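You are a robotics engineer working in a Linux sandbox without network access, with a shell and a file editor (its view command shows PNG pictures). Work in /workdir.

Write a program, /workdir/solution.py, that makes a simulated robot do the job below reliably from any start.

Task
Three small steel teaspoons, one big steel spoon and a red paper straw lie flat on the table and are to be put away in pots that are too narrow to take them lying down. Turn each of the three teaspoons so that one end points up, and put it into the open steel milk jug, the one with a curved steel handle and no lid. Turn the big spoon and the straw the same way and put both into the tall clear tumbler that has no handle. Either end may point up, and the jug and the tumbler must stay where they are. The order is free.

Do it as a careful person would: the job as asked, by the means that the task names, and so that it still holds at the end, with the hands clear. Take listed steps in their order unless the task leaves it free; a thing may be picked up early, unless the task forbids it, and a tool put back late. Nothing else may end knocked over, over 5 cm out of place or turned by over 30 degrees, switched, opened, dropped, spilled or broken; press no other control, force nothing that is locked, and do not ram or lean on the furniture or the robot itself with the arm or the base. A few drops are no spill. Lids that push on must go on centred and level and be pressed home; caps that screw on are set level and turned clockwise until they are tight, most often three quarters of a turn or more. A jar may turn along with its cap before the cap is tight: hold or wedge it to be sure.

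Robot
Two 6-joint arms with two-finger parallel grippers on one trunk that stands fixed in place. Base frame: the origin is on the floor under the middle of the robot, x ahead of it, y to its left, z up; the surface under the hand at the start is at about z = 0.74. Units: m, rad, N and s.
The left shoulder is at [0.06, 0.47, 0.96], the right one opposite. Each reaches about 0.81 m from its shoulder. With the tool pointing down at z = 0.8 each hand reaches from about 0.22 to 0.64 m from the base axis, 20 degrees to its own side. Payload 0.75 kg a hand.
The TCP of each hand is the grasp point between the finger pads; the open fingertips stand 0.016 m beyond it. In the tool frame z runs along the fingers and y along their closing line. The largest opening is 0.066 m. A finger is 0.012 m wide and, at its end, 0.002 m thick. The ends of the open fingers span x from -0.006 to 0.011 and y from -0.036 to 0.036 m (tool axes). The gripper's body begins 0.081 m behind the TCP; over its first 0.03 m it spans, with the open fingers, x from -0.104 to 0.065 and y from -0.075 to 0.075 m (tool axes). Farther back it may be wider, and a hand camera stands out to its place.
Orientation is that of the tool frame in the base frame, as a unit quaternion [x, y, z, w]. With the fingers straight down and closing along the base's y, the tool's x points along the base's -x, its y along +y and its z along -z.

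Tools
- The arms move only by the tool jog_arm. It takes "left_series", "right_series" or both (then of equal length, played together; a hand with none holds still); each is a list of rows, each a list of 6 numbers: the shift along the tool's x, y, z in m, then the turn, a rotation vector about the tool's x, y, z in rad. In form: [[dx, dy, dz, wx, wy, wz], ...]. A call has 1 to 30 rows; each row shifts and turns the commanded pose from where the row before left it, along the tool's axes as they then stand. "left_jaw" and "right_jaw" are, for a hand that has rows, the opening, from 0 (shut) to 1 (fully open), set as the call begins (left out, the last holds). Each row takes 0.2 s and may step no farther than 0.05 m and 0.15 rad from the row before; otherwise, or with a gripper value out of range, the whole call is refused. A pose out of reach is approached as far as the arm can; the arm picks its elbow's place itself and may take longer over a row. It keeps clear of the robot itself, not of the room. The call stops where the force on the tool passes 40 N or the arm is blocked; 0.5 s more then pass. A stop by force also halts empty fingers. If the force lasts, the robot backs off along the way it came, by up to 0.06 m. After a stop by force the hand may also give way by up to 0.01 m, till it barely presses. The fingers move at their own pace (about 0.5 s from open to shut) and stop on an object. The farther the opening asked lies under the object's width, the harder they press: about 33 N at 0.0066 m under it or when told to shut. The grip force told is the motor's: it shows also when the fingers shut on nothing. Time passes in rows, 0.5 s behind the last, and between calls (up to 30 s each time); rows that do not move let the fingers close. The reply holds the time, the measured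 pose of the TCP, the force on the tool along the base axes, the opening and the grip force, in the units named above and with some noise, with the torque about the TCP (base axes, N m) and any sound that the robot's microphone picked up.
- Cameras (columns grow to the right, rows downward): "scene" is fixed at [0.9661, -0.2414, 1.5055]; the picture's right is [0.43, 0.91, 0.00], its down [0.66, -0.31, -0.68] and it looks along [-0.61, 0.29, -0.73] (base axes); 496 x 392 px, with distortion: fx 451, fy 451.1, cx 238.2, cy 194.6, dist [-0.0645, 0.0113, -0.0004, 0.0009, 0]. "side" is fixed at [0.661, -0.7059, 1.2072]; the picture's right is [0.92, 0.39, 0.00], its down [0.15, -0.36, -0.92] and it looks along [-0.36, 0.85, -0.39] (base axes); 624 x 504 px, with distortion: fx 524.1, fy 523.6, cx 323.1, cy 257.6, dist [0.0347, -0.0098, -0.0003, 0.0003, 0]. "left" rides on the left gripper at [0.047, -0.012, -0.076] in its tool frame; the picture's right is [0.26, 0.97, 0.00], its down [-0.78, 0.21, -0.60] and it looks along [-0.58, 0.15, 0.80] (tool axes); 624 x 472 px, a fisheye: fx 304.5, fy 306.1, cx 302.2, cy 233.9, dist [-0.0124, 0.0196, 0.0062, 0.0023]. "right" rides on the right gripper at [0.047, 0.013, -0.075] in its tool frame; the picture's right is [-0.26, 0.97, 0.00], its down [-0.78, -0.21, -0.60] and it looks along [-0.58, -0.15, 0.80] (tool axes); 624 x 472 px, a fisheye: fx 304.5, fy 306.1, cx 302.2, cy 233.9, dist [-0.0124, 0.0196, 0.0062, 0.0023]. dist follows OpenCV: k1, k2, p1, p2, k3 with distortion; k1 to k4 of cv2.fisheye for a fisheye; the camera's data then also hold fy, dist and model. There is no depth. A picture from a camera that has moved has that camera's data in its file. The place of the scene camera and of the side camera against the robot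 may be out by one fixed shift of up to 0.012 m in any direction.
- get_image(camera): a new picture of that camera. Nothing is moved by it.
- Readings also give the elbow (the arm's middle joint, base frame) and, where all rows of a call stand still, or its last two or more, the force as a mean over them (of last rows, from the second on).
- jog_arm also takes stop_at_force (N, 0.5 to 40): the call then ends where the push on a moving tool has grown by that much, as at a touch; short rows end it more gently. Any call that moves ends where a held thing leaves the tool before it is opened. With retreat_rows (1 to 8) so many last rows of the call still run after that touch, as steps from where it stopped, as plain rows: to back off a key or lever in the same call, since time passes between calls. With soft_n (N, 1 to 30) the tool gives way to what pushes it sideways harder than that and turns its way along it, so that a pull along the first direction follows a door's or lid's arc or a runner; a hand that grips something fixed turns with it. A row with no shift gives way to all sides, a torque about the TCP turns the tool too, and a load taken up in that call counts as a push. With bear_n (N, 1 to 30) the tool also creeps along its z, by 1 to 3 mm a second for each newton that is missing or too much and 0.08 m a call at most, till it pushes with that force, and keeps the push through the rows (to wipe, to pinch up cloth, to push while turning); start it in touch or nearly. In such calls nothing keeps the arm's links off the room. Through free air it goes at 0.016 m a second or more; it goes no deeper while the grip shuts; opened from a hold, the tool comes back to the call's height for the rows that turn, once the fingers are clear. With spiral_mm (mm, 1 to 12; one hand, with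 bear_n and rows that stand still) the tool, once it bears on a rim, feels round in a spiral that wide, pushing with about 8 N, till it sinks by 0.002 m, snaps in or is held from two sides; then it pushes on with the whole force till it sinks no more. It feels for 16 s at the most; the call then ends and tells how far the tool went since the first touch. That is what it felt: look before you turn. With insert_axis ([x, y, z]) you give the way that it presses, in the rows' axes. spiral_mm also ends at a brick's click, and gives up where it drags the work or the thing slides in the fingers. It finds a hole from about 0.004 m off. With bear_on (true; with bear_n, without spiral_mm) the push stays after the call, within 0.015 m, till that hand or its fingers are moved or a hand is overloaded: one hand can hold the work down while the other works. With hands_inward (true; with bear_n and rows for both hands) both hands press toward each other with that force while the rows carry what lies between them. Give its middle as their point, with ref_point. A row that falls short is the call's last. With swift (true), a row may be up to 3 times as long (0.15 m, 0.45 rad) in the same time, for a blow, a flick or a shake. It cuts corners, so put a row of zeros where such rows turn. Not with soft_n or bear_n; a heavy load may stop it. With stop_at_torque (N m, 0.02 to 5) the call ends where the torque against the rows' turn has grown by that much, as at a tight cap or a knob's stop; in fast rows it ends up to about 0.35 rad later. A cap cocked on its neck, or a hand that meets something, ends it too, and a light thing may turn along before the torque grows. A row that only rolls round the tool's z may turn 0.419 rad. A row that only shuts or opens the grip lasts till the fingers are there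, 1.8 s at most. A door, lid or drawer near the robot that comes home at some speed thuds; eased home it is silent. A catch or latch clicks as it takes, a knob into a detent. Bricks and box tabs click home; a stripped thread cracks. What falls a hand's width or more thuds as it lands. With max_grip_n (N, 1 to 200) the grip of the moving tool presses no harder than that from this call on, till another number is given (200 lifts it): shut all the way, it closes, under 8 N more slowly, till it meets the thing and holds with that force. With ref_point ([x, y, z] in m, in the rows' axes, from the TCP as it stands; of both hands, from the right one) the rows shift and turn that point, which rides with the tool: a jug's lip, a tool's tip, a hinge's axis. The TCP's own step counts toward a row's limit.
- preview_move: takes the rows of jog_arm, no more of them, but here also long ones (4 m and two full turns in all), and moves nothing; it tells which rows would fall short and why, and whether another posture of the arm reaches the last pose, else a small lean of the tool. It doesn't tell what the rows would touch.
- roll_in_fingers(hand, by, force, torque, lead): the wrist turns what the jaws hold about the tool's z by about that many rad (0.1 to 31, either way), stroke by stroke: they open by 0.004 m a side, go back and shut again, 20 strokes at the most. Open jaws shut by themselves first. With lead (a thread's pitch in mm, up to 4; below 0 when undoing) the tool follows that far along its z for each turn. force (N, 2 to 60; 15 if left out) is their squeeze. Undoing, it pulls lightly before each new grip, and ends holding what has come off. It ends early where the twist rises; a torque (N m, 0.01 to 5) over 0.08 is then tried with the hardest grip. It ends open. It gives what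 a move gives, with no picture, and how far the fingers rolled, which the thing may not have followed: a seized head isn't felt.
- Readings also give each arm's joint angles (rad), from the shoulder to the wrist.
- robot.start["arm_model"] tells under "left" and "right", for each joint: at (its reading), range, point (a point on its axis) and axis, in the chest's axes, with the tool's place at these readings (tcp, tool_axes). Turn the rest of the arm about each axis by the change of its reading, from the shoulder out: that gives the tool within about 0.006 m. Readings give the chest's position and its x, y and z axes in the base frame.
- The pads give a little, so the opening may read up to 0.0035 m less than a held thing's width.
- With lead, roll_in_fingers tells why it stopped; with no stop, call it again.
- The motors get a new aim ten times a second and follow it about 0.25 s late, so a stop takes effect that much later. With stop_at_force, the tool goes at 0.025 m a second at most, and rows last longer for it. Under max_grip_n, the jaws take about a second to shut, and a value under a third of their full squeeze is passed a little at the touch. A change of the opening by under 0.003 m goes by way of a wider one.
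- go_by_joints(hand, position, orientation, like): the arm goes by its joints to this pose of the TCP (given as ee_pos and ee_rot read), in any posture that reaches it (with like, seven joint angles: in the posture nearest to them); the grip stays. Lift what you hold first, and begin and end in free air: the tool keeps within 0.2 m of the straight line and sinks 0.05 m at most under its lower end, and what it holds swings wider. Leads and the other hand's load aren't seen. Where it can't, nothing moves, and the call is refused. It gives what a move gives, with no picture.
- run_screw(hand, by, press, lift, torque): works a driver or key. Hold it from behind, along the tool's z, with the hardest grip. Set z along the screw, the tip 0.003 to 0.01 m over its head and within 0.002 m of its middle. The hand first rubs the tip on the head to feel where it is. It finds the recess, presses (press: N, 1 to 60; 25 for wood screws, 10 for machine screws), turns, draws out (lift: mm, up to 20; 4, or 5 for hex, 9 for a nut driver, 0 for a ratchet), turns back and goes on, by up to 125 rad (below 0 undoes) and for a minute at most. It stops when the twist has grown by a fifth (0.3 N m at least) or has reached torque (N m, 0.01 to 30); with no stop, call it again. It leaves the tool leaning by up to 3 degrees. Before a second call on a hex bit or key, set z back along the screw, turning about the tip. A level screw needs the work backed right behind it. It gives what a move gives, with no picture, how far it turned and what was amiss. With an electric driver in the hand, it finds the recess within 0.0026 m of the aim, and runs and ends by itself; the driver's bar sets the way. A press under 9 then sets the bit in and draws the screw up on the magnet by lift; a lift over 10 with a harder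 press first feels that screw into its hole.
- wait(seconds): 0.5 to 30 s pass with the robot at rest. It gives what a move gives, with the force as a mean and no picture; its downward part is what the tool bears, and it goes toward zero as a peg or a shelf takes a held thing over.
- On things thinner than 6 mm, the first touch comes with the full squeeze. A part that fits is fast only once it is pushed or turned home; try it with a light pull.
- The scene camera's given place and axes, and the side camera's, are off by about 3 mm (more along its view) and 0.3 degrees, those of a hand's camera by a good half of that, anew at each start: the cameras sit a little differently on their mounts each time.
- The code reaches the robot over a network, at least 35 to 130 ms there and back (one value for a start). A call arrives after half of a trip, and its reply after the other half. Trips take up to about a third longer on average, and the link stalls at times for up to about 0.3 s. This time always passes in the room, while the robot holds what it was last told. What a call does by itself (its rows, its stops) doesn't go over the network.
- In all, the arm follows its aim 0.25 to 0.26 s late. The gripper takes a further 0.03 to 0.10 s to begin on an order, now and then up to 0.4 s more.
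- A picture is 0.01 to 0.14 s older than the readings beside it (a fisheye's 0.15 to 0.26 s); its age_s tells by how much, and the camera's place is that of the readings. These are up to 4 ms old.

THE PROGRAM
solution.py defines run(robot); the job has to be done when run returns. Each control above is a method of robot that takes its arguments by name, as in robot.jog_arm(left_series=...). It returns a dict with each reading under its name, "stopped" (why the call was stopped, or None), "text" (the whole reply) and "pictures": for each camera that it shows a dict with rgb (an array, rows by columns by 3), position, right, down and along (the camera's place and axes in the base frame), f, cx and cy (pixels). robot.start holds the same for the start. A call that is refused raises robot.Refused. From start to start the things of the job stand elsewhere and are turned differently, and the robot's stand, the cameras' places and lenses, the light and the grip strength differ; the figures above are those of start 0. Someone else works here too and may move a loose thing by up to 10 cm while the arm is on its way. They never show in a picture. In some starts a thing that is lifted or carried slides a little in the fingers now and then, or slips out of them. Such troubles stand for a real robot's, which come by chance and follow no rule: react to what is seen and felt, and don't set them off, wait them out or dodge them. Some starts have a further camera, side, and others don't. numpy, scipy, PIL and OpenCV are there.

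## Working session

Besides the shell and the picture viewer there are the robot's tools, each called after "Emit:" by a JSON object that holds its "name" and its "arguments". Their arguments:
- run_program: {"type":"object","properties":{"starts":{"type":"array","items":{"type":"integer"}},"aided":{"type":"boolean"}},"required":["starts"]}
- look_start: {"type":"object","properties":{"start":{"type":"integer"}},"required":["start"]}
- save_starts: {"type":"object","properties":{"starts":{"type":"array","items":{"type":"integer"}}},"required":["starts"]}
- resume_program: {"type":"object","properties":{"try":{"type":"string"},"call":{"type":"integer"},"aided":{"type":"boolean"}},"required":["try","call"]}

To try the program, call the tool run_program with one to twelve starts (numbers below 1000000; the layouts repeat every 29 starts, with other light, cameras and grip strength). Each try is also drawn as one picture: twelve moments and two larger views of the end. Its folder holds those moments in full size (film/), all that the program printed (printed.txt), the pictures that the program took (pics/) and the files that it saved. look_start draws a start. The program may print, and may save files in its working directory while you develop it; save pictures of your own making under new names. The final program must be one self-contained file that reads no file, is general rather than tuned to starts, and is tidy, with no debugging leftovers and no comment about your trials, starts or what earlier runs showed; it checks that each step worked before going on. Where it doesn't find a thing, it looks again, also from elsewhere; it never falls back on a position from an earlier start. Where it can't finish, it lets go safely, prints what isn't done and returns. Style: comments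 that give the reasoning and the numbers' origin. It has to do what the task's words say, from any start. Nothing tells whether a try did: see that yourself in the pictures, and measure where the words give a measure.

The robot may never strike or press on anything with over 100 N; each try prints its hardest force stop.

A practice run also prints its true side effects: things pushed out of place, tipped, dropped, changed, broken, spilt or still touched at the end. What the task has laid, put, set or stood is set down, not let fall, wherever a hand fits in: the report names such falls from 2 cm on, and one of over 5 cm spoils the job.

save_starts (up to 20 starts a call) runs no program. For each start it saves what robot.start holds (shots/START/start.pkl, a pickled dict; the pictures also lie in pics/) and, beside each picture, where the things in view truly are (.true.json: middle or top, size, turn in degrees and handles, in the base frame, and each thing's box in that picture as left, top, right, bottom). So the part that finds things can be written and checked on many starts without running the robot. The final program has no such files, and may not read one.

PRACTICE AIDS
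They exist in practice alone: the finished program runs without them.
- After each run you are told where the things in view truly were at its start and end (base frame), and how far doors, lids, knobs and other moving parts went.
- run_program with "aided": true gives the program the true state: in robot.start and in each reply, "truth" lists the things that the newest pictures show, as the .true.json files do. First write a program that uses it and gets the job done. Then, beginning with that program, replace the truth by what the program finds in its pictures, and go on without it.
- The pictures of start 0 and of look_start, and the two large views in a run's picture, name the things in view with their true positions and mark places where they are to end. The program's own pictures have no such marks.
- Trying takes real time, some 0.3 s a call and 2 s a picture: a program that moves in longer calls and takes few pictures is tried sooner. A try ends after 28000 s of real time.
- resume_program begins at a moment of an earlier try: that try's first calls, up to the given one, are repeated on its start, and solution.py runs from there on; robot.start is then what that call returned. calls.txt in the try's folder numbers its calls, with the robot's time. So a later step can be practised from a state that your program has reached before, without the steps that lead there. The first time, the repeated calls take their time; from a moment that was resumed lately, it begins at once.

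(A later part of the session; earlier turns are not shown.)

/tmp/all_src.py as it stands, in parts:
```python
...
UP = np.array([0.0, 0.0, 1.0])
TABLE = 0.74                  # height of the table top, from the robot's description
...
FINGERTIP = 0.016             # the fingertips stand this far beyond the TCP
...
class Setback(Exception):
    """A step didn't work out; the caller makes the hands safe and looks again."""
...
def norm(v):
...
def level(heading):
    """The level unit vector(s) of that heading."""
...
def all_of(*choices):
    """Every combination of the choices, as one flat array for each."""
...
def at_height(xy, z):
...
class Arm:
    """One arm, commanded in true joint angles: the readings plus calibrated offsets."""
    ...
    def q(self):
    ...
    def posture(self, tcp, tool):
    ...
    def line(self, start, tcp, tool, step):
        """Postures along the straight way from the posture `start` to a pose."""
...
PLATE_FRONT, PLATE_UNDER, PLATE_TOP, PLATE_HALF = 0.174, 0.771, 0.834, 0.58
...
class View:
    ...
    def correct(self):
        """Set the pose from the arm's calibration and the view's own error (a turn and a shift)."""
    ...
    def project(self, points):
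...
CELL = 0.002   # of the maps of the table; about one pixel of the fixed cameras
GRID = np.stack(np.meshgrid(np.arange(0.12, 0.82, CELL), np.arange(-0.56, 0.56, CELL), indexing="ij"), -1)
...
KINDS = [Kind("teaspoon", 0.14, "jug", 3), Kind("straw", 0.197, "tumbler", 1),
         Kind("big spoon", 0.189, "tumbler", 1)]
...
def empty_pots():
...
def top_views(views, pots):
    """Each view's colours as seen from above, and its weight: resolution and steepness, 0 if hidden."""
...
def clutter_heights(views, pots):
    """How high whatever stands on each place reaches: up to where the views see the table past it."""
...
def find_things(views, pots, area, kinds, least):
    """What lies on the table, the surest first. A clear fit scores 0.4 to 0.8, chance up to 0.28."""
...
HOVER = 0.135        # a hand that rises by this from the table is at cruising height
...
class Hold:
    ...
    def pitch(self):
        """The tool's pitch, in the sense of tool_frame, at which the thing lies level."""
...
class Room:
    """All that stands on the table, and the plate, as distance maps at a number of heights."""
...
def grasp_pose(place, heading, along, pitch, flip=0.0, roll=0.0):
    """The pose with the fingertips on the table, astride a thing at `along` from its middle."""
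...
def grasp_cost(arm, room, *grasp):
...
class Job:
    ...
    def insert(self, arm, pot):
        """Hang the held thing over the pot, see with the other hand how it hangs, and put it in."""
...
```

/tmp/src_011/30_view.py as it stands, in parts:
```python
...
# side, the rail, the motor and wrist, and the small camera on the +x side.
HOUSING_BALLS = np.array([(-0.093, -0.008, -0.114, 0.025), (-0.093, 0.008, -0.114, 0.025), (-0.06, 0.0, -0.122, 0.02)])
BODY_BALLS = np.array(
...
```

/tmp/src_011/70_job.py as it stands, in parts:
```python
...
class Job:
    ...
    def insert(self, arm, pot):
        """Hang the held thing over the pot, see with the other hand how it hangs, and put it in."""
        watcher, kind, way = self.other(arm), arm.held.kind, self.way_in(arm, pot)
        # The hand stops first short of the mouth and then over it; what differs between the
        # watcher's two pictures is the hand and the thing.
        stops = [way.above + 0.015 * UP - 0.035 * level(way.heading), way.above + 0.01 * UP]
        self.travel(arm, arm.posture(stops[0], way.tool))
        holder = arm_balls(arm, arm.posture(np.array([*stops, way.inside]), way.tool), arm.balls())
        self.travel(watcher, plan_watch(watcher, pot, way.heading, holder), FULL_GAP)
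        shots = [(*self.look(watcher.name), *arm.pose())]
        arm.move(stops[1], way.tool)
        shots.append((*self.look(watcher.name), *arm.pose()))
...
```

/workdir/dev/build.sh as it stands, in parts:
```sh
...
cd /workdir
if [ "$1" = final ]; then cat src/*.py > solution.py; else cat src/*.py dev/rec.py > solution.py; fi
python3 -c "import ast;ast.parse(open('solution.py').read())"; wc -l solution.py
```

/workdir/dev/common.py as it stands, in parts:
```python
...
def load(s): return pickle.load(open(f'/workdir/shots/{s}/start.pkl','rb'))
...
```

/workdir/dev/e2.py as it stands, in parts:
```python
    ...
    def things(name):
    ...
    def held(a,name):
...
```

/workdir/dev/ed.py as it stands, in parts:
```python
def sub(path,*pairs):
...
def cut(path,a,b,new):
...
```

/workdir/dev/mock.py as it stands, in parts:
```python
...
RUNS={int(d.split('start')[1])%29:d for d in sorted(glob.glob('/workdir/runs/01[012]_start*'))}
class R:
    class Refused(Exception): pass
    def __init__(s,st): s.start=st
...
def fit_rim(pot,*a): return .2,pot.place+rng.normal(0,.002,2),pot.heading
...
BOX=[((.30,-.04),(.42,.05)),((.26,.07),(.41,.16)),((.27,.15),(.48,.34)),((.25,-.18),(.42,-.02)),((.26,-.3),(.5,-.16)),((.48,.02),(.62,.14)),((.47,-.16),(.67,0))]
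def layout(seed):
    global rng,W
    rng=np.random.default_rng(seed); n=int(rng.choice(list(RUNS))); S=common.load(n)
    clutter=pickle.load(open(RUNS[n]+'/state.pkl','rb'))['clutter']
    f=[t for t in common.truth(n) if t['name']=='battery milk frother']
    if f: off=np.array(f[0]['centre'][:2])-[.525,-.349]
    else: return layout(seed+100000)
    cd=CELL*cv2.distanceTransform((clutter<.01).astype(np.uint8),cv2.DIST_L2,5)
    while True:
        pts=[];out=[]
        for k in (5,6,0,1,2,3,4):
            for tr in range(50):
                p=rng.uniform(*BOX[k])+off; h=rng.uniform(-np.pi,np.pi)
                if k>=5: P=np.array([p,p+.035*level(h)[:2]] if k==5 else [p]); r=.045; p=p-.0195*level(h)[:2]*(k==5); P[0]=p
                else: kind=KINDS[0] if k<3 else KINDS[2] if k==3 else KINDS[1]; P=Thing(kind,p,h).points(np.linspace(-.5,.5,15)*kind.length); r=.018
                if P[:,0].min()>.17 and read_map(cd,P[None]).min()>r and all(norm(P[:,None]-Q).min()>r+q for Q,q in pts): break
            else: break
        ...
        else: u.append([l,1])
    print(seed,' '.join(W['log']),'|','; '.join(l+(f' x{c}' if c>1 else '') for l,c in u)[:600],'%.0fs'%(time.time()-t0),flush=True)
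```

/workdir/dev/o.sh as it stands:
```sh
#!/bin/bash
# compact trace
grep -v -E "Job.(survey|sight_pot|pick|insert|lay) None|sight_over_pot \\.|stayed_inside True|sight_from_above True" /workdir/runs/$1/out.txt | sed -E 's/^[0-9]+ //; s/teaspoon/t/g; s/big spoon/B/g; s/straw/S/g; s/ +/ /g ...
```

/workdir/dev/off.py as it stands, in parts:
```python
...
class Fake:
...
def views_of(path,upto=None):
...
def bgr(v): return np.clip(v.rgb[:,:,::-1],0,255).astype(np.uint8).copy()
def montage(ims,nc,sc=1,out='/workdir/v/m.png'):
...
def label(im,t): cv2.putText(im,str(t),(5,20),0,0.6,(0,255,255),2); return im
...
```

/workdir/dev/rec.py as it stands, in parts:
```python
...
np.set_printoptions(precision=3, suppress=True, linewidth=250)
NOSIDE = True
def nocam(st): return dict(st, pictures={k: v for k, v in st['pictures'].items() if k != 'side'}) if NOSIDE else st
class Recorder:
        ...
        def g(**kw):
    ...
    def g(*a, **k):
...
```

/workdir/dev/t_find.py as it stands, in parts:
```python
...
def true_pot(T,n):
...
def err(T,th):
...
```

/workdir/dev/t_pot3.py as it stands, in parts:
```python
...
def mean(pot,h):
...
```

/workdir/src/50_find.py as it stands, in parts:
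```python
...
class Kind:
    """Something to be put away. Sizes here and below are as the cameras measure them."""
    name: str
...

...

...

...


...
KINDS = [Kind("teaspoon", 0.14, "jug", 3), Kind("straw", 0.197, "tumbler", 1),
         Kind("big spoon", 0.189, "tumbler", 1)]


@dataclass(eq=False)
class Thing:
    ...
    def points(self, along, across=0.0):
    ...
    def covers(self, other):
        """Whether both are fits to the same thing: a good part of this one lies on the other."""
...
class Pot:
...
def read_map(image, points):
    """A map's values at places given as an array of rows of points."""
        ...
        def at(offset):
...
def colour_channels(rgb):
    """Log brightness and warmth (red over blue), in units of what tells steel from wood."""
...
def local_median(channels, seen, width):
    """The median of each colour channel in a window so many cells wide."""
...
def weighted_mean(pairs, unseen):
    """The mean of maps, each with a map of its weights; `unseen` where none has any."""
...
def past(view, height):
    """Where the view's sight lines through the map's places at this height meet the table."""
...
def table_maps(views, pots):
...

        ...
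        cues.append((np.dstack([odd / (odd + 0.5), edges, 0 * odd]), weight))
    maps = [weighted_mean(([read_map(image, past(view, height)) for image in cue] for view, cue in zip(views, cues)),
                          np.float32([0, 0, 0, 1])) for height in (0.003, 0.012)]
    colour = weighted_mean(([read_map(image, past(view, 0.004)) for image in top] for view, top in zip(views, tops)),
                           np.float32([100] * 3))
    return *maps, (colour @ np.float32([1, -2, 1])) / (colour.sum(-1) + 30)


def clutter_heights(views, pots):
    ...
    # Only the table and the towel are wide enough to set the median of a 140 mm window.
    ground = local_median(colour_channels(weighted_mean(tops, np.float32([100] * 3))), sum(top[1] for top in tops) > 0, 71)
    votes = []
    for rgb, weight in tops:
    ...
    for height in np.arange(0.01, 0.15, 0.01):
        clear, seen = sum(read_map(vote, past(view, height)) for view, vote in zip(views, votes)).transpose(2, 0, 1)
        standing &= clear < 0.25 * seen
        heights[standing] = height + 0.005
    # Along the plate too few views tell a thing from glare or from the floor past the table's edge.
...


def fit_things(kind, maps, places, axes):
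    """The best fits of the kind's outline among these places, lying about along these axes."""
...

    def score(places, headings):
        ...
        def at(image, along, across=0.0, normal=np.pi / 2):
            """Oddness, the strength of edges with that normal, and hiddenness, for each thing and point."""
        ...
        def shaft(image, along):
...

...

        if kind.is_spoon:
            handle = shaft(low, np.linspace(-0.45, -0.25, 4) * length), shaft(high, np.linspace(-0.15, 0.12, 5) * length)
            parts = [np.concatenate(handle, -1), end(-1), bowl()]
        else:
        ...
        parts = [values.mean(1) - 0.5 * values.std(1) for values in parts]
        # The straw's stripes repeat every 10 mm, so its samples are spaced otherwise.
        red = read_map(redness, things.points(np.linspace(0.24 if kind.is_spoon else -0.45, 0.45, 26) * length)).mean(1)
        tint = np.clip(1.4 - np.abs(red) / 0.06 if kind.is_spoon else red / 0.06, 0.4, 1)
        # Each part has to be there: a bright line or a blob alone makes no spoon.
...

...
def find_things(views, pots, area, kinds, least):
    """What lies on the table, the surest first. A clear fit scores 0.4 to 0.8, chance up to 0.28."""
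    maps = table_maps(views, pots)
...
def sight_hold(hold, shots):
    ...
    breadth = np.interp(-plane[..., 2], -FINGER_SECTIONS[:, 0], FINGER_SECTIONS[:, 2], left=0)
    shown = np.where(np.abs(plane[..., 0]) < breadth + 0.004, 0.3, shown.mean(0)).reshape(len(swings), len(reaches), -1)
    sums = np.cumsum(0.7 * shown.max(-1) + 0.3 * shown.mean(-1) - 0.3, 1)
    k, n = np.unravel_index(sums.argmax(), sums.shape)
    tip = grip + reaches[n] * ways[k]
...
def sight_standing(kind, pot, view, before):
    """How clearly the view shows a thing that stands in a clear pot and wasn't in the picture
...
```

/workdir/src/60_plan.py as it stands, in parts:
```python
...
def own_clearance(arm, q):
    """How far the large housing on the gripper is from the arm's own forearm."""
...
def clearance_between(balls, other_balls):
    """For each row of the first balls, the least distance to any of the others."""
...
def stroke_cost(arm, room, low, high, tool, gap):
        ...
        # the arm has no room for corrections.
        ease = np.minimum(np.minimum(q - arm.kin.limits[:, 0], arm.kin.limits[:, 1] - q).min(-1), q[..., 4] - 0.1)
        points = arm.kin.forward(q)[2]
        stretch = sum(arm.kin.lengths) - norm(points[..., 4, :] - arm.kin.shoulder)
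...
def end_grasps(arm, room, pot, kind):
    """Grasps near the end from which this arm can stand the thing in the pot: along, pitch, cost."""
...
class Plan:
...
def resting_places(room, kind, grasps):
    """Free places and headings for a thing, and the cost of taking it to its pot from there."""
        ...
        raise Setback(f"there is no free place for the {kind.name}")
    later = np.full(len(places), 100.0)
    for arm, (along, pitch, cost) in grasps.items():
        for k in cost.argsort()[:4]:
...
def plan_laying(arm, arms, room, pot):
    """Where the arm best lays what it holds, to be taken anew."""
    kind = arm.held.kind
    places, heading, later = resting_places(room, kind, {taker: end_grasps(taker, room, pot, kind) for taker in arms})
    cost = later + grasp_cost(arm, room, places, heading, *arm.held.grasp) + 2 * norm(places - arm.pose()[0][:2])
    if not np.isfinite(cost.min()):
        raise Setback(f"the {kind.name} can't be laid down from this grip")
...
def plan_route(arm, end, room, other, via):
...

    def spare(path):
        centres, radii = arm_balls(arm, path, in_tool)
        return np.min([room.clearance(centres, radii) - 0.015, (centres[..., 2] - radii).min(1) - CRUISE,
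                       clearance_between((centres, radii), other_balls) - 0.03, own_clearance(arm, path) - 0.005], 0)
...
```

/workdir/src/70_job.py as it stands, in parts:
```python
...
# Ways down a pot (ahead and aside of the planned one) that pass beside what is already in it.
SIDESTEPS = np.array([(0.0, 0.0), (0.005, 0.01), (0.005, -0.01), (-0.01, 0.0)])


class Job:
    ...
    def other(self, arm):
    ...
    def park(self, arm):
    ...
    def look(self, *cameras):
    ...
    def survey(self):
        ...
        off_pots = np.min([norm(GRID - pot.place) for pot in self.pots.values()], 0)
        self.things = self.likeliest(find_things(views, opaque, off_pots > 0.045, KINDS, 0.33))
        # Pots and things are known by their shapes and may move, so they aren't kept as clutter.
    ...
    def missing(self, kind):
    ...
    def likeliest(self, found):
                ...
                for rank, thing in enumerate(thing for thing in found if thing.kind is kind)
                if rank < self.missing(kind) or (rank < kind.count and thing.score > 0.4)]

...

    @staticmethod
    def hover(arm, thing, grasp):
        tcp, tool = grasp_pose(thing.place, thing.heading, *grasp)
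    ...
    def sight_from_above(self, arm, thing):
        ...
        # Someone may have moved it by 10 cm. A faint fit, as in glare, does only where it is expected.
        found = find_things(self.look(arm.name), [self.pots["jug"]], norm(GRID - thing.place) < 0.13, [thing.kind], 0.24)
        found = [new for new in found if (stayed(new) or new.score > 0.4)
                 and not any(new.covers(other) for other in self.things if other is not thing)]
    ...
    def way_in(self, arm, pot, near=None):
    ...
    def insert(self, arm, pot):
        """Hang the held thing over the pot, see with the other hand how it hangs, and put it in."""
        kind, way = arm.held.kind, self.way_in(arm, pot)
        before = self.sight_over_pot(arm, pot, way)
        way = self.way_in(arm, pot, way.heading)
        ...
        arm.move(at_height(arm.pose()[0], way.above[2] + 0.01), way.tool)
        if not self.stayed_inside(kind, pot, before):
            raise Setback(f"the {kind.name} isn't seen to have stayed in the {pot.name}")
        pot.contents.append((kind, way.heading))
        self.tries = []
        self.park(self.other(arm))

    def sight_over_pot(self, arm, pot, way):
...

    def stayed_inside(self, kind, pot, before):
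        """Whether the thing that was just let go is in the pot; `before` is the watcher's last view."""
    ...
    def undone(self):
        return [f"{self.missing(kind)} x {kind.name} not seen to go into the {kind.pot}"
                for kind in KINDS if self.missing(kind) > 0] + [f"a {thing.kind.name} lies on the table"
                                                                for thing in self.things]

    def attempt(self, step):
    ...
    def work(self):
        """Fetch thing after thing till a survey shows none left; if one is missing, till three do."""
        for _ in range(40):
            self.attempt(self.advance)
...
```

View /workdir/v/m.png

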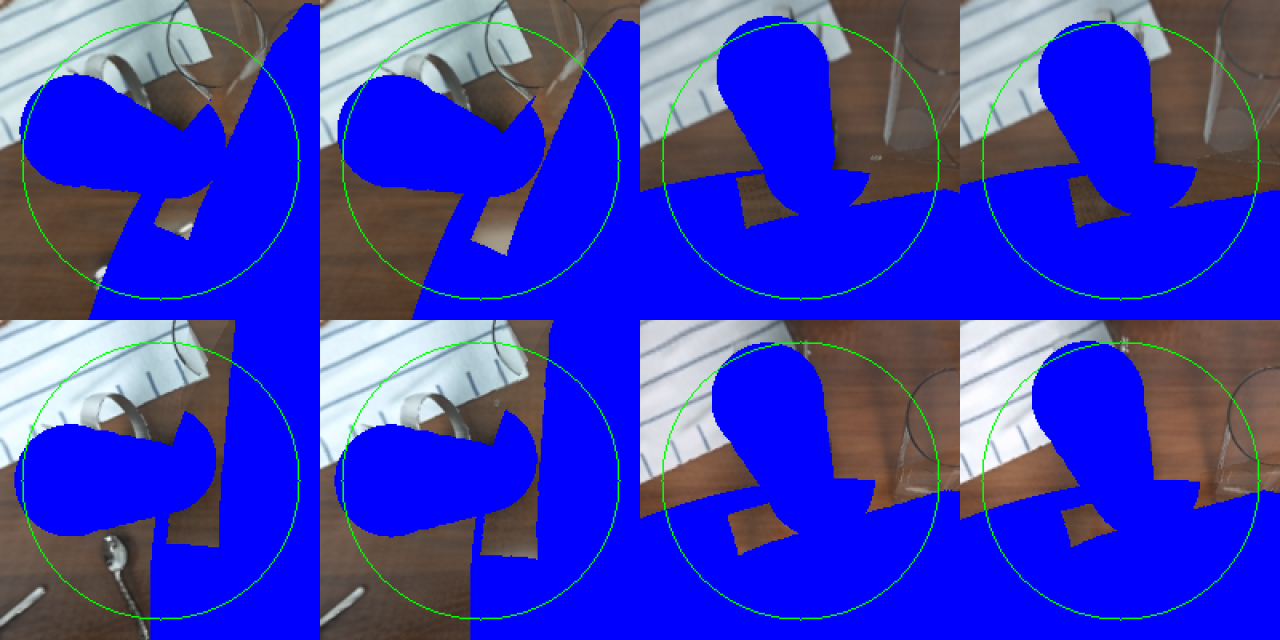

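```bash
cd /workdir; export OMP_NUM_THREADS=1; cat > /tmp/cov2.py <<'E'
import sys; sys.path.insert(0,'/workdir/dev')
from t_find import *
ims=[]
for name in ['013_start48','013_start69','013_start85']:
    d='/workdir/runs/'+name; st=pickle.load(open(d+'/state.pkl','rb'))
    arms,V,T=views_of(d+'/log.pkl')
    for a,e in zip(arms,st['arms']): a.errors[:]=e
    jug=empty_pots()['jug']; jug.place=true_pot(T,'jug')[0]
    ns=[int(l.split()[1]) for l in open(d+'/out.txt') if 'stayed_inside' in l][:3]
    row=[];row2=[]
    for n in ns:
        vs=[v for v in V if n-2<=v.call<n]; bef=[v for v in V if v.call<n-2][-1]
        w=[v for v in vs if v.cam==bef.cam][0]; h=[v for v in vs if v.cam!=bef.cam][0]
        def crop(v,r):
            v.correct(); x,y=v.project(at_height(jug.place,jug.rim)).astype(int); return cv2.resize(np.pad(bgr(v),((200,200),(200,200),(0,0)))[y+200-r:y+200+r,x+200-r:x+200+r],(210,210),interpolation=cv2.INTER_CUBIC)
        row+=[crop(bef,70),crop(w,70)]; row2+=[crop(h,120),crop(h,70)]
    ims+=row+(row2 if name[-2:]!='69' else [])
montage(ims,6,1)
E
timeout 300 python3 /tmp/cov2.py; cat /tmp/mock_a.txt | tail -3
```

```text
14 tL tL tL sR bR | OK 38s
15 tLr-16> tL tL tL sR bR | OK 49s
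16 tL> tL tL tL sR bR | OK 39s
```

View /workdir/v/m.png

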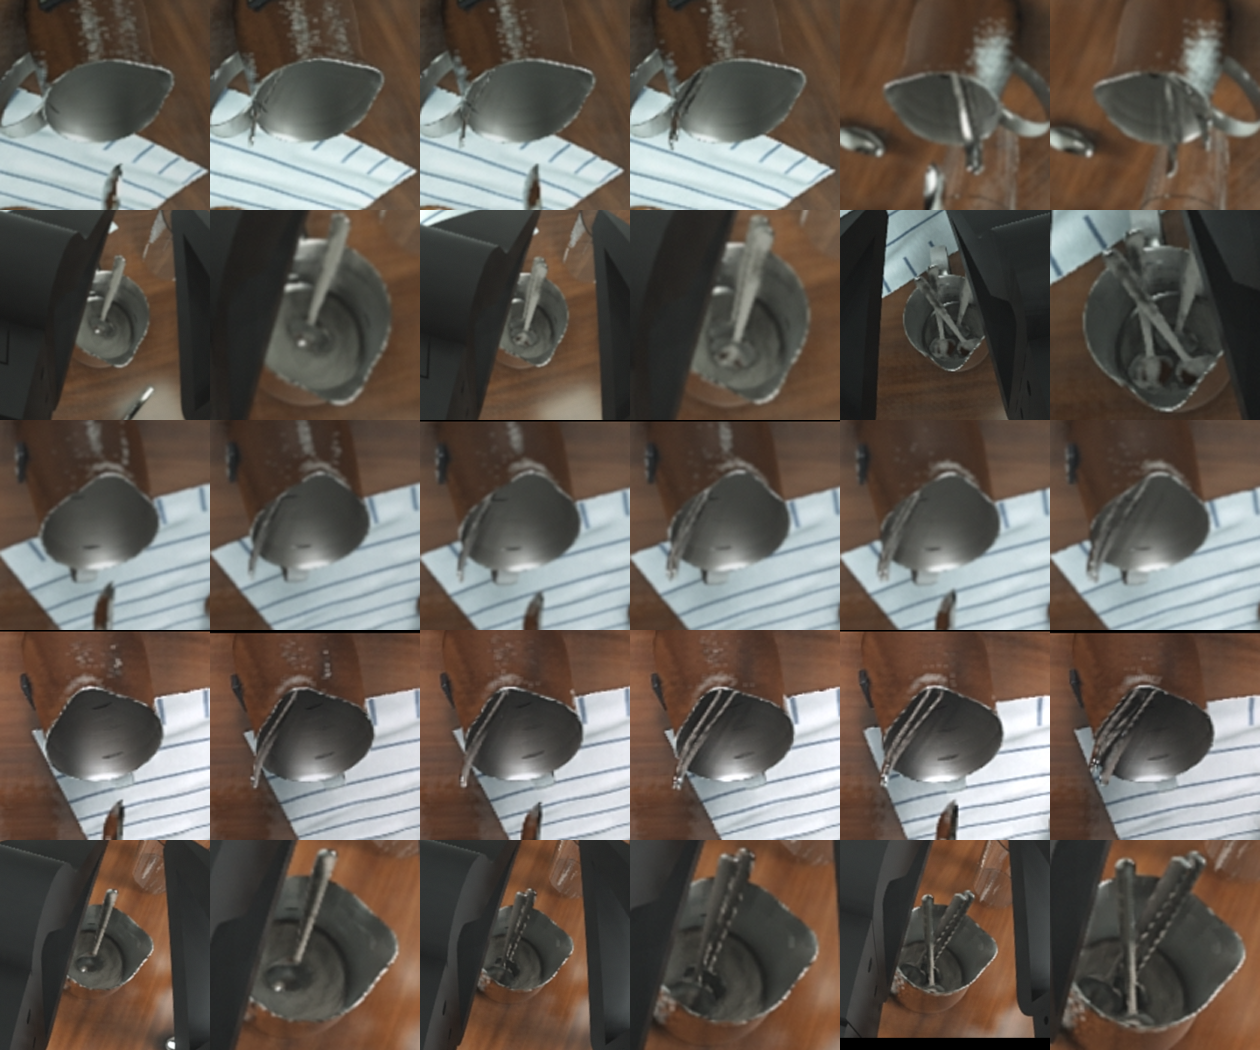

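```bash
cd /workdir; export OMP_NUM_THREADS=1; cat > /tmp/cov3.py <<'E'
import sys; sys.path.insert(0,'/workdir/dev')
from t_find import *
for d in sorted(glob.glob('/workdir/runs/01[12]_*'))[::2]:
    st=pickle.load(open(d+'/state.pkl','rb'))
    arms,V,T=views_of(d+'/log.pkl',46)
    for a,e in zip(arms,st['arms']): a.errors[:]=e
    V=[v for v in V if v.call>0]
    vs=[[v for v in V if v.cam==c][-1] for c in('left','right','scene','side')]
    for v in vs:
        if not v.carrier: v.error[:]=st['fixed'][v.cam]
        v.correct()
    jug=empty_pots()['jug']; jug.place=true_pot(T,'jug')[0]; o=d[-7:]
    for use in (vs,vs[:3]):
        F=find_things(use,[jug],(norm(GRID-jug.place)<.27),[KINDS[0]],.2)
        o+=' | '+' '.join(('' if max(np.abs(err(T,th)[0]))<12 else 'X')+f'{th.score:.2f}' for th in F[:5])
    print(o,'| n=',sum(norm(np.array(t['centre'][:2])-jug.place)<.27 for t in T if t['name']=='teaspoon'),flush=True)
E
timeout 550 python3 /tmp/cov3.py; wc -l /tmp/mock_?.txt
```

```text
start59 | 0.60 0.57 0.54 | 0.72 0.68 0.67 | n= 3
start61 | 0.63 0.59 | 0.71 0.61 | n= 2
start63 | 0.39 | 0.30 X0.28 X0.27 | n= 1
start66 | 0.46 0.46 X0.28 X0.21 | 0.56 0.56 X0.31 X0.26 | n= 2
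start70 | 0.59 0.53 X0.32 | 0.56 0.51 X0.32 | n= 2
start64 | 0.49 0.45 X0.21 | 0.59 0.53 X0.26 | n= 2
start73 | 0.60 0.60 0.58 | 0.70 0.60 0.58 | n= 3
start75 | 0.61 0.60 0.53 X0.23 | 0.70 0.65 0.43 X0.31 | n= 3
start77 | 0.62 0.58 X0.29 0.22 | 0.64 0.62 X0.32 | n= 2
start79 | 0.52 0.45 | 0.63 0.30 | n= 2
start81 | 0.47 0.40 0.26 | 0.49 0.31 0.28 | n= 2
 15 /tmp/mock_a.txt
 15 /tmp/mock_b.txt
 30 total
```

```bash
cd /workdir; export OMP_NUM_THREADS=1; python3 - <<'E'
import sys; sys.path.insert(0,'dev')
from ed import *
sub('src/70_job.py',
('''        if not self.stayed_inside(kind, pot, before):
            raise Setback(f"the {kind.name} isn't seen to have stayed in the {pot.name}")
        pot.contents.append((kind, way.heading))
        self.tries = []
        self.park(self.other(arm))
''','''        # The glass shows what stands in it. In the steel jug the handles nest and can't be counted,
        # so there the cameras look, with the hands out of the way, for a spoon that fell beside it.
        if pot.name == "tumbler" and sight_standing(kind, pot, *self.look(watcher.name), before) < 0.65:
            raise Setback(f"the {kind.name} isn't seen in the {pot.name}")
        pot.contents.append((kind, way.heading))
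        self.park(watcher)
        self.park(arm)
        if pot.name == "jug" and self.stray_beside(pot, kind):
            pot.contents.pop()
            raise Setback(f"a {kind.name} lies beside the {pot.name}")
        self.tries = []
'''),
('''        kind, way = arm.held.kind, self.way_in(arm, pot)
''','''        watcher, kind, way = self.other(arm), arm.held.kind, self.way_in(arm, pot)
'''))
cut('src/70_job.py','    def stayed_inside','    @staticmethod\n    def lower_into','''    def stray_beside(self, pot, kind):
        """Whether a thing of this kind newly lies where it could have toppled to from the pot's rim."""
        found = find_things(self.look("left", "right", *self.fixed), [pot],
                            norm(GRID - pot.place) < pot.radius + kind.length, [kind], CLEAR_FIT)
        return any(not any(new.covers(known) for known in self.things) for new in found)

''')
sub('src/70_job.py',('new.score > 0.4)','new.score > CLEAR_FIT)'),('thing.score > 0.4)]','thing.score > CLEAR_FIT)]'),
('off_pots > 0.045, KINDS, 0.33))','off_pots > 0.045, KINDS, FAIR_FIT))'),
('[thing.kind], 0.24)','[thing.kind], FAINT_FIT)'))
sub('src/50_find.py',('''    """What lies on the table, the surest first. A clear fit scores 0.4 to 0.8, chance up to 0.28."""''','''    """What lies in that area of the table and scores over `least`, the surest first."""'''),
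('''def fit_things(kind, maps, places, axes):''','''def fit_things(kind, maps, places, axes):'''),
('''         Kind("big spoon", 0.189, "tumbler", 1)]
''','''         Kind("big spoon", 0.189, "tumbler", 1)]
# An outline in plain view scores 0.4 to 0.8, one in glare 0.25 to 0.4; chance gives up to 0.3.
FAINT_FIT, FAIR_FIT, CLEAR_FIT = 0.24, 0.33, 0.4
'''))
sub('dev/rec.py',("'stayed_inside'","'stray_beside'"),('NOSIDE = True','NOSIDE = False'))
sub('dev/o.sh',('stayed_inside True','stray_beside False'))
E
dev/build.sh; sleep 560; wc -l /tmp/mock_?.txt; grep -hv '| OK' /tmp/mock_?.txt | cut -c1-420
```

```text
1645 solution.py
  31 /tmp/mock_a.txt
  30 /tmp/mock_b.txt
  61 total
```

```bash
cd /workdir; export OMP_NUM_THREADS=1; python3 - <<'E'
import sys; sys.path.insert(0,'dev')
from ed import *
s=open('src/10_base.py').read()
s='''"""Stand three teaspoons in the milk jug, and the big spoon and the straw in the tumbler.

1. Survey: both hands and the fixed cameras look over the table. Making their pictures agree on
   the wood's grain calibrates the arms, whose readings are some degrees off. The pots are then
   found by their rims, the things by their outlines, and all else is mapped as clutter.
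2. Take: a hand looks again from close by and grips the thing near one end, so that it sticks out
   sideways. What lies too awkwardly for that is first laid down in a better place.
3. Put away: the hand swings up till the thing hangs over its pot. The other hand looks at how it
   really hangs and at the rim; then it is lowered, let go, and the outcome is looked at.
4. After any setback the hands are emptied and cleared, and the work goes on from a new look.
   It ends with a survey that shows nothing left on the table.
"""

'''+s
open('src/10_base.py','w').write(s)
sub('src/50_find.py',('Sizes here and below are as the cameras measure them.','Sizes here and below are the measured ones of these things.'))
sub('src/70_job.py',
('''(-0.01, 0.0)])
''','''(-0.01, 0.0)])
MOST_STEPS = 60   # surveys and fetches; the job takes 7 to 12, and each setback one or two more
'''),('range(40)','range(MOST_STEPS)'),
('''        return [f"{self.missing(kind)} x {kind.name} not seen to go into the {kind.pot}"
                for kind in KINDS if self.missing(kind) > 0] + [f"a {thing.kind.name} lies on the table"
                                                                for thing in self.things]
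''','''        return ([f"{self.missing(kind)} x {kind.name} not seen to go into the {kind.pot}"
                 for kind in KINDS if self.missing(kind) > 0]
                + [f"a {thing.kind.name} lies on the table" for thing in self.things]
                + [f"the {arm.name} hand found no way to set its {arm.held.kind.name} down"
                   for arm in self.arms if arm.held])
'''))
E
dev/build.sh final; awk 'length>115{print FILENAME":"FNR": "length}' src/*.py; python3 -m pyflakes solution.py 2>&1 | head; python3 - <<'E'
import re,ast
s=open('/workdir/solution.py').read()
t=ast.parse(s); names=set()
for n in ast.walk(t):
    if isinstance(n,(ast.FunctionDef,ast.ClassDef)): names.add(n.name)
    if isinstance(n,ast.Name) and isinstance(n.ctx,ast.Store): names.add(n.id)
    if isinstance(n,ast.Attribute) and isinstance(n.ctx,ast.Store): names.add(n.attr)
    if isinstance(n,ast.alias): names.add(n.asname or n.name)
print([n for n in names if len(re.findall(r'\b'+re.escape(n)+r'\b',s))<2])
for f in ast.walk(t):
    if isinstance(f,ast.FunctionDef):
        st={n.id for n in ast.walk(f) if isinstance(n,ast.Name) and isinstance(n.ctx,ast.Store)}|{a.arg for a in f.args.args}
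        ld={n.id for n in ast.walk(f) if isinstance(n,ast.Name) and isinstance(n.ctx,ast.Load)}
        u=st-ld-{'_','self'}
        if u: print(f.name,u)
E
wc -l /tmp/mock_?.txt; grep -hv '| OK' /tmp/mock_?.txt | cut -c1-420
```

```text
1590 solution.py
src/30_view.py:10: 119
src/50_find.py:213: 117
src/50_find.py:215: 117
src/50_find.py:224: 123
src/50_find.py:233: 116
src/50_find.py:279: 121
src/50_find.py:288: 120
src/50_find.py:348: 120
src/60_plan.py:124: 117
src/60_plan.py:251: 118
src/60_plan.py:284: 117
src/70_job.py:93: 116
src/70_job.py:161: 126
src/70_job.py:266: 117
python3.13: No module named pyflakes
['run']
  32 /tmp/mock_a.txt
  31 /tmp/mock_b.txt
  63 total
```

```bash
cd /workdir; export OMP_NUM_THREADS=1; python3 - <<'E'
import sys; sys.path.insert(0,'dev')
from ed import *
sub('src/30_view.py',('HOUSING_BALLS = np.array([(-0.093, -0.008, -0.114, 0.025), (-0.093, 0.008, -0.114, 0.025), (-0.06, 0.0, -0.122, 0.02)])',
'HOUSING_BALLS = np.array([(-0.093, y, -0.114, 0.025) for y in (-0.008, 0.008)] + [(-0.06, 0.0, -0.122, 0.02)])'))
sub('src/50_find.py',
('''    maps = [weighted_mean(([read_map(image, past(view, height)) for image in cue] for view, cue in zip(views, cues)),
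                          np.float32([0, 0, 0, 1])) for height in (0.003, 0.012)]
    colour = weighted_mean(([read_map(image, past(view, 0.004)) for image in top] for view, top in zip(views, tops)),
                           np.float32([100] * 3))
    return *maps, (colour @ np.float32([1, -2, 1])) / (colour.sum(-1) + 30)
''','''
    def merged(pairs, height, unseen):
        return weighted_mean(([read_map(image, past(view, height)) for image in pair]
                              for view, pair in zip(views, pairs)), unseen)

    low, high = (merged(cues, height, np.float32([0, 0, 0, 1])) for height in (0.003, 0.012))
    colour = merged(tops, 0.004, GREY)
    return low, high, (colour @ np.float32([1, -2, 1])) / (colour.sum(-1) + 30)
'''),
('''    ground = local_median(colour_channels(weighted_mean(tops, np.float32([100] * 3))), sum(top[1] for top in tops) > 0, 71)
''','''    ground = local_median(colour_channels(weighted_mean(tops, GREY)), sum(weight for _, weight in tops) > 0, 71)
'''),
('''        clear, seen = sum(read_map(vote, past(view, height)) for view, vote in zip(views, votes)).transpose(2, 0, 1)
        standing &= clear < 0.25 * seen
''','''        tally = sum(read_map(vote, past(view, height)) for view, vote in zip(views, votes))
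        # A place counts as free once a quarter of the views that show it see plain ground there.
        standing &= tally[..., 0] < 0.25 * tally[..., 1]
'''),
('''            handle = shaft(low, np.linspace(-0.45, -0.25, 4) * length), shaft(high, np.linspace(-0.15, 0.12, 5) * length)
''','''            handle = (shaft(low, np.linspace(-0.45, -0.25, 4) * length),
                      shaft(high, np.linspace(-0.15, 0.12, 5) * length))
'''),
('''        # The straw's stripes repeat every 10 mm, so its samples are spaced otherwise.
        red = read_map(redness, things.points(np.linspace(0.24 if kind.is_spoon else -0.45, 0.45, 26) * length)).mean(1)
''','''        # The straw has to be red, a spoon's bowl not. The stripes repeat every 10 mm; the samples don't.
        shares = np.linspace(0.24 if kind.is_spoon else -0.45, 0.45, 26)
        red = read_map(redness, things.points(shares * length)).mean(1)
'''),
('''    shown = np.where(np.abs(plane[..., 0]) < breadth + 0.004, 0.3, shown.mean(0)).reshape(len(swings), len(reaches), -1)
''','''    shown = np.where(np.abs(plane[..., 0]) < breadth + 0.004, 0.3, shown.mean(0))
    shown = shown.reshape(len(swings), len(reaches), -1)
'''),
('''FAINT_FIT, FAIR_FIT, CLEAR_FIT = 0.24, 0.33, 0.4
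''','''FAINT_FIT, FAIR_FIT, CLEAR_FIT = 0.24, 0.33, 0.4
GREY = np.float32([100, 100, 100])   # stands in for what no camera sees
'''))
sub('src/60_plan.py',
('''        ease = np.minimum(np.minimum(q - arm.kin.limits[:, 0], arm.kin.limits[:, 1] - q).min(-1), q[..., 4] - 0.1)
''' if False else '''    later = np.full(len(places), 100.0)
''','''    later = np.full(len(places), 100.0)   # so high that such a place is taken only for want of any other
'''))
E
for l in 60_plan.py:124 60_plan.py:251 60_plan.py:284 70_job.py:93 70_job.py:161 70_job.py:266; do sed -n "${l#*:}p" src/${l%:*}; done; sleep 500;  wc -l /tmp/mock_?.txt; grep -hv '| OK' /tmp/mock_?.txt | cut -c1-420
```

```text
    tips = at_height(place, TABLE) + np.asarray(along)[..., None] * level(heading) + np.asarray(rise)[..., None] * UP
    places, heading, later = resting_places(room, kind, {taker: end_grasps(taker, room, pot, kind) for taker in arms})
                       clearance_between((centres, radii), other_balls) - 0.03, own_clearance(arm, path) - 0.005], 0)
        places = places[(places[:, 0] > PLATE_FRONT + 0.08) & (norm(places) < 0.74) & (np.abs(places[:, 1]) < 0.48)]
        found = find_things(self.look(arm.name), [self.pots["jug"]], norm(GRID - thing.place) < 0.13, [thing.kind], FAINT_FIT)
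            rim_score, place, _ = fit_rim(pot, [view], GRID[norm(GRID - pot.place) < 0.012], np.array([pot.heading]))
  56 /tmp/mock_a.txt
  54 /tmp/mock_b.txt
 110 total
104 tL> tL tR tL> tL sR bRr8> bR | the teaspoon can't be stood in the jug from this grip; OK 66s
```

```bash
cd /workdir; export OMP_NUM_THREADS=1; pkill -f dev/mock.py; python3 - <<'E'
import sys; sys.path.insert(0,'dev')
from ed import *
sub('src/60_plan.py',
('''    tips = at_height(place, TABLE) + np.asarray(along)[..., None] * level(heading) + np.asarray(rise)[..., None] * UP
    return tips - FINGERTIP * tool[..., 2], tool
''','''    tips = at_height(place, TABLE) + np.asarray(along)[..., None] * level(heading)
    return tips + np.asarray(rise)[..., None] * UP - FINGERTIP * tool[..., 2], tool
'''),
('''    kind = arm.held.kind
    places, heading, later = resting_places(room, kind, {taker: end_grasps(taker, room, pot, kind) for taker in arms})
''','''    kind = arm.held.kind
    grasps = {taker: end_grasps(taker, room, pot, kind) for taker in arms}
    places, heading, later = resting_places(room, kind, grasps)
'''),
('''                       clearance_between((centres, radii), other_balls) - 0.03, own_clearance(arm, path) - 0.005], 0)
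''','''                       clearance_between((centres, radii), other_balls) - 0.03,
                       own_clearance(arm, path) - 0.005], 0)
'''),
('''    def spare(path):
''','''    def spare(path):
        # A moving hand trails its aim by up to 15 mm, and of two arms each may do so.
'''))
sub('src/70_job.py',
('''        places = places[(places[:, 0] > PLATE_FRONT + 0.08) & (norm(places) < 0.74) & (np.abs(places[:, 1]) < 0.48)]
''','''        x, y = places.T
        places = places[(x > PLATE_FRONT + 0.08) & (np.abs(y) < 0.48) & (norm(places) < 0.74)]
'''),
('''        found = find_things(self.look(arm.name), [self.pots["jug"]], norm(GRID - thing.place) < 0.13, [thing.kind], FAINT_FIT)
''','''        area = norm(GRID - thing.place) < 0.13
        found = find_things(self.look(arm.name), [self.pots["jug"]], area, [thing.kind], FAINT_FIT)
'''),
('''            rim_score, place, _ = fit_rim(pot, [view], GRID[norm(GRID - pot.place) < 0.012], np.array([pot.heading]))
''','''            near = GRID[norm(GRID - pot.place) < 0.012]
            rim_score, place, _ = fit_rim(pot, [view], near, np.array([pot.heading]))
'''))
sub('dev/mock.py',("p=rng.uniform(*BOX[k])+off; h=rng.uniform(-np.pi,np.pi)","p=rng.uniform(*BOX[k])+off; h=rng.uniform(-np.pi,np.pi)\n                if HARD and k<5: p=p+rng.uniform(0,.1)*level(rng.uniform(0,7))[:2]; p[0]=max(p[0],.2)"),
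("P[:,0].min()>.17 and","P[:,0].min()>(.1 if HARD else .17) and"),("class R:","import os\nHARD=os.environ.get('HARD')\nclass R:"),
("'%.0fs'%(time.time()-t0),flush=True)","'%.0fs'%(time.time()-t0),[(t.kind.name[0],t.place,round(np.degrees(t.heading))) for t in W['things']] or '',(W['jug'][0],W['tumbler'][0]) if W['things'] else '',flush=True)"))
E
dev/build.sh; export HARD=1; (timeout 3400 python3 dev/mock.py 200 260 > /tmp/mock_c.txt 2>&1 &) ; (timeout 3400 python3 dev/mock.py 260 320 > /tmp/mock_d.txt 2>&1 &); sleep 570;  wc -l /tmp/mock_[cd].txt; grep -hv '| OK' /tmp/mock_[cd].txt | cut -c1-520
```

```text
1675 solution.py
 12 /tmp/mock_c.txt
 11 /tmp/mock_d.txt
 23 total
204 tR> tR tL tL sR> sR bR | the right arm can't reach that far; OK 60s  
262 tL tR tL> tL sR bR | the teaspoon can't be stood in the jug from this grip; OK 54s  
```

```bash
sleep 575;  wc -l /tmp/mock_[cd].txt
```

```text
  24 /tmp/mock_c.txt
  25 /tmp/mock_d.txt
  49 total
```

```bash
sleep 575;  wc -l /tmp/mock_[cd].txt
```

```text
  37 /tmp/mock_c.txt
  40 /tmp/mock_d.txt
  77 total
```

```bash
sleep 575;  wc -l /tmp/mock_[cd].txt; grep -hv '| OK' /tmp/mock_[cd].txt | cut -c1-520
```

```text
  48 /tmp/mock_c.txt
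  54 /tmp/mock_d.txt
 102 total
204 tR> tR tL tL sR> sR bR | the right arm can't reach that far; OK 60s  
229 tR> tL tLr8> tL tL sR bR> bR | the teaspoon can't be stood in the jug from this grip; OK 73s  
237 tR> tR tR> tR tL sR | no hand can get at the big spoon x5; Not done: 1 x big spoon not seen to go into the tumbler; a big spoon lies on the table 61s [('b', array([ 0.229, -0.232]), 84)] (array([ 0.547, -0.074]), array([ 0.685, -0.247]))
243 tL> tL tR sR bR | no hand can get at the teaspoon x11; Not done: 1 x teaspoon not seen to go into the jug; a teaspoon lies on the table 75s [('t', array([0.2  , 0.055]), 126)] (array([0.579, 0.052]), array([ 0.529, -0.069]))
262 tL tR tL> tL sR bR | the teaspoon can't be stood in the jug from this grip; OK 54s  
```

```bash
cd /workdir; export OMP_NUM_THREADS=1; pkill -f dev/mock.py; grep -hv '| OK' /tmp/mock_[cd].txt | tail -n +5| cut -c1-400; cat > /tmp/why.py <<'E'
import sys; sys.path.insert(0,'/workdir/dev')
from t_find import *
import common
S=common.load(0); arms=[Arm(Fake(S),h) for h in('left','right')]
print(np.degrees(arms[1].kin.limits).T, arms[1].kin.lengths, arms[1].kin.shoulder, arms[1].kin.wrist_in_tool)
room=Room(np.zeros(GRID.shape[:2]),[],[])
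for kind,p,h in ((KINDS[2],(.229,-.232),84),(KINDS[0],(.2,.055),126),(KINDS[1],(.315,-.315),99)):
  p=np.array(p); h=np.radians(h)
  opt=along,pitch,flip,roll=all_of(np.linspace(-.37,.17,10)*kind.length,np.radians(np.arange(-50,51,10)),[0.,np.pi],np.radians(np.arange(-32,33,8)))
  for arm in arms:
    tcp,tool=grasp_pose(p,h,*opt); b=arm.posture(tcp,tool); t=arm.posture(tcp+HOVER*UP,tool)
    okb=~np.isnan(b).any(1); okt=~np.isnan(t).any(1); c=grasp_cost(arm,room,p,h,*opt); g=np.isfinite(c)
    both=okb&okt
    own=np.zeros(len(b),bool); 
    if both.any(): own[both]=np.minimum(own_clearance(arm,b[both]),own_clearance(arm,t[both]))>.005
    print(kind.name,arm.name,'n',len(b),'bottom',okb.sum(),'top',okt.sum(),'both',both.sum(),'own',own.sum(),'all',g.sum())
    for k in c.argsort()[:5]:
        if g[k]: print('   ',round(c[k],1),round(along[k]/kind.length,2),np.degrees([pitch[k],flip[k],roll[k]]))
E
python3 /tmp/why.py
```

```text
262 tL tR tL> tL sR bR | the teaspoon can't be stood in the jug from this grip; OK 54s  
[[-175. -104.    2. -175. -105. -175.]
 [ 175.   70.  178.  175.  126.  175.]] (np.float64(0.3058390753321099), np.float64(0.2999731487983549)) [ 0.06 -0.47  0.96] [-0.   0.  -0.2]
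big spoon left n 1980 bottom 36 top 147 both 33 own 33 all 0
big spoon right n 1980 bottom 1713 top 1754 both 1589 own 1589 all 331
    0.1 0.17 [-10.   0.  24.]
    0.1 0.17 [ 10. 180. -24.]
    0.1 0.17 [ 0.  0. 24.]
    0.1 0.17 [  0. 180. -24.]
    0.1 0.11 [-10.   0.  24.]
teaspoon left n 1980 bottom 1318 top 1332 both 1212 own 1188 all 120
    0.1 -0.37 [  0. 180. -24.]
    0.1 -0.25 [-10. 180. -24.]
    0.1 -0.31 [-10. 180. -24.]
    0.1 -0.31 [  0. 180. -24.]
    0.1 -0.37 [-10. 180. -24.]
teaspoon right n 1980 bottom 1107 top 1282 both 1098 own 1098 all 145
    0.1 -0.37 [30.  0.  8.]
    0.1 -0.37 [-30. 180.  -8.]
    0.1 -0.37 [30.  0. 16.]
    0.2 -0.31 [30.  0. 16.]
    0.2 -0.37 [-30. 180. -16.]
straw left n 1980 bottom 0 top 0 both 0 own 0 all 0
straw right n 1980 bottom 1801 top 1888 both 1721 own 1721 all 1038
    0.0 -0.13 [-20.   0.   8.]
    0.0 -0.13 [ 20. 180.  -8.]
    0.0 0.17 [-20.   0.   0.]
    0.0 -0.19 [-20.   0.   8.]
    0.0 -0.07 [-20.   0.   8.]
```

```bash
cd /workdir; export OMP_NUM_THREADS=1; cat > /tmp/cl.py <<'E'
import sys; sys.path.insert(0,'/workdir/dev')
import os; os.environ['HARD']='1'
import mock
from t_find import *
mock.layout(237); print(mock.W['n'],mock.RUNS[mock.W['n']])
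ims=[]
for d in [mock.RUNS[mock.W['n']]]+sorted(glob.glob('/workdir/runs/01[123]_*'))[:29]:
    c=pickle.load(open(d+'/state.pkl','rb'))['clutter']
    im=cv2.applyColorMap(np.clip(c[::-1,::-1]/.15*255,0,255).astype(np.uint8),cv2.COLORMAP_JET)[:,:]
    ims.append(label(cv2.resize(im,None,fx=.5,fy=.5,interpolation=cv2.INTER_AREA),d[-7:]))
montage(ims,5,1)
E
python3 /tmp/cl.py
```

```text
19 /workdir/runs/012_start77
```

View /workdir/v/m.png

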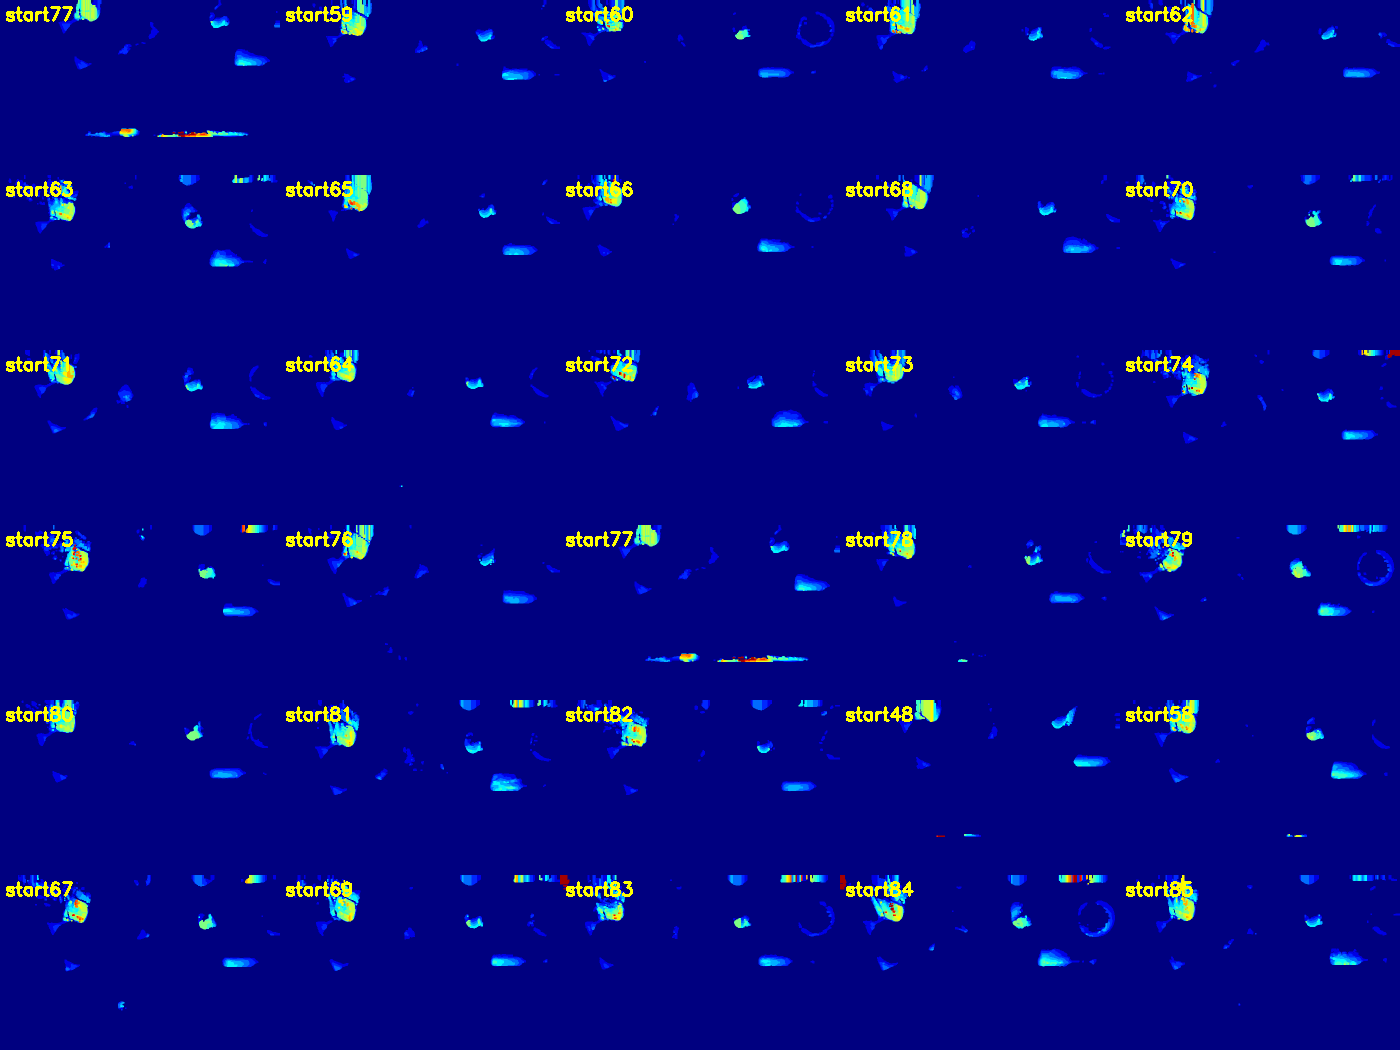

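```bash
cd /workdir; export OMP_NUM_THREADS=1; cat > /tmp/cl2.py <<'E'
import sys; sys.path.insert(0,'/workdir/dev')
from t_find import *
ims=[]
for name in ['012_start77','013_start58','012_start78','013_start67']:
    d='/workdir/runs/'+name; st=pickle.load(open(d+'/state.pkl','rb'))
    arms,V,T=views_of(d+'/log.pkl',46 if name[:3]=='012' else 45)
    for a,e in zip(arms,st['arms']): a.errors[:]=e
    V=[v for v in V if v.call>0]
    for v in V:
        if not v.carrier: v.error[:]=st['fixed'][v.cam]
        v.correct()
    jug=empty_pots()['jug']; jug.place=true_pot(T,'jug')[0]
    im=np.clip(weighted_mean(list(top_views(V,[jug])),GREY),0,255).astype(np.uint8)[::-1,::-1,::-1].copy()
    for x in (.2,.25,.3): r=int(len(GRID)-1-(x-.12)/CELL); cv2.line(im,(0,r),(25,r),(0,255,0)); cv2.putText(im,str(x),(26,r+4),0,.4,(0,255,0))
    c=clutter_heights(V,[jug])[::-1,::-1]; im[c>.03,0]=255
    ims.append(label(im,name))
montage(ims,2,1.15)
E
python3 /tmp/cl2.py
```

```text
(no output)
```

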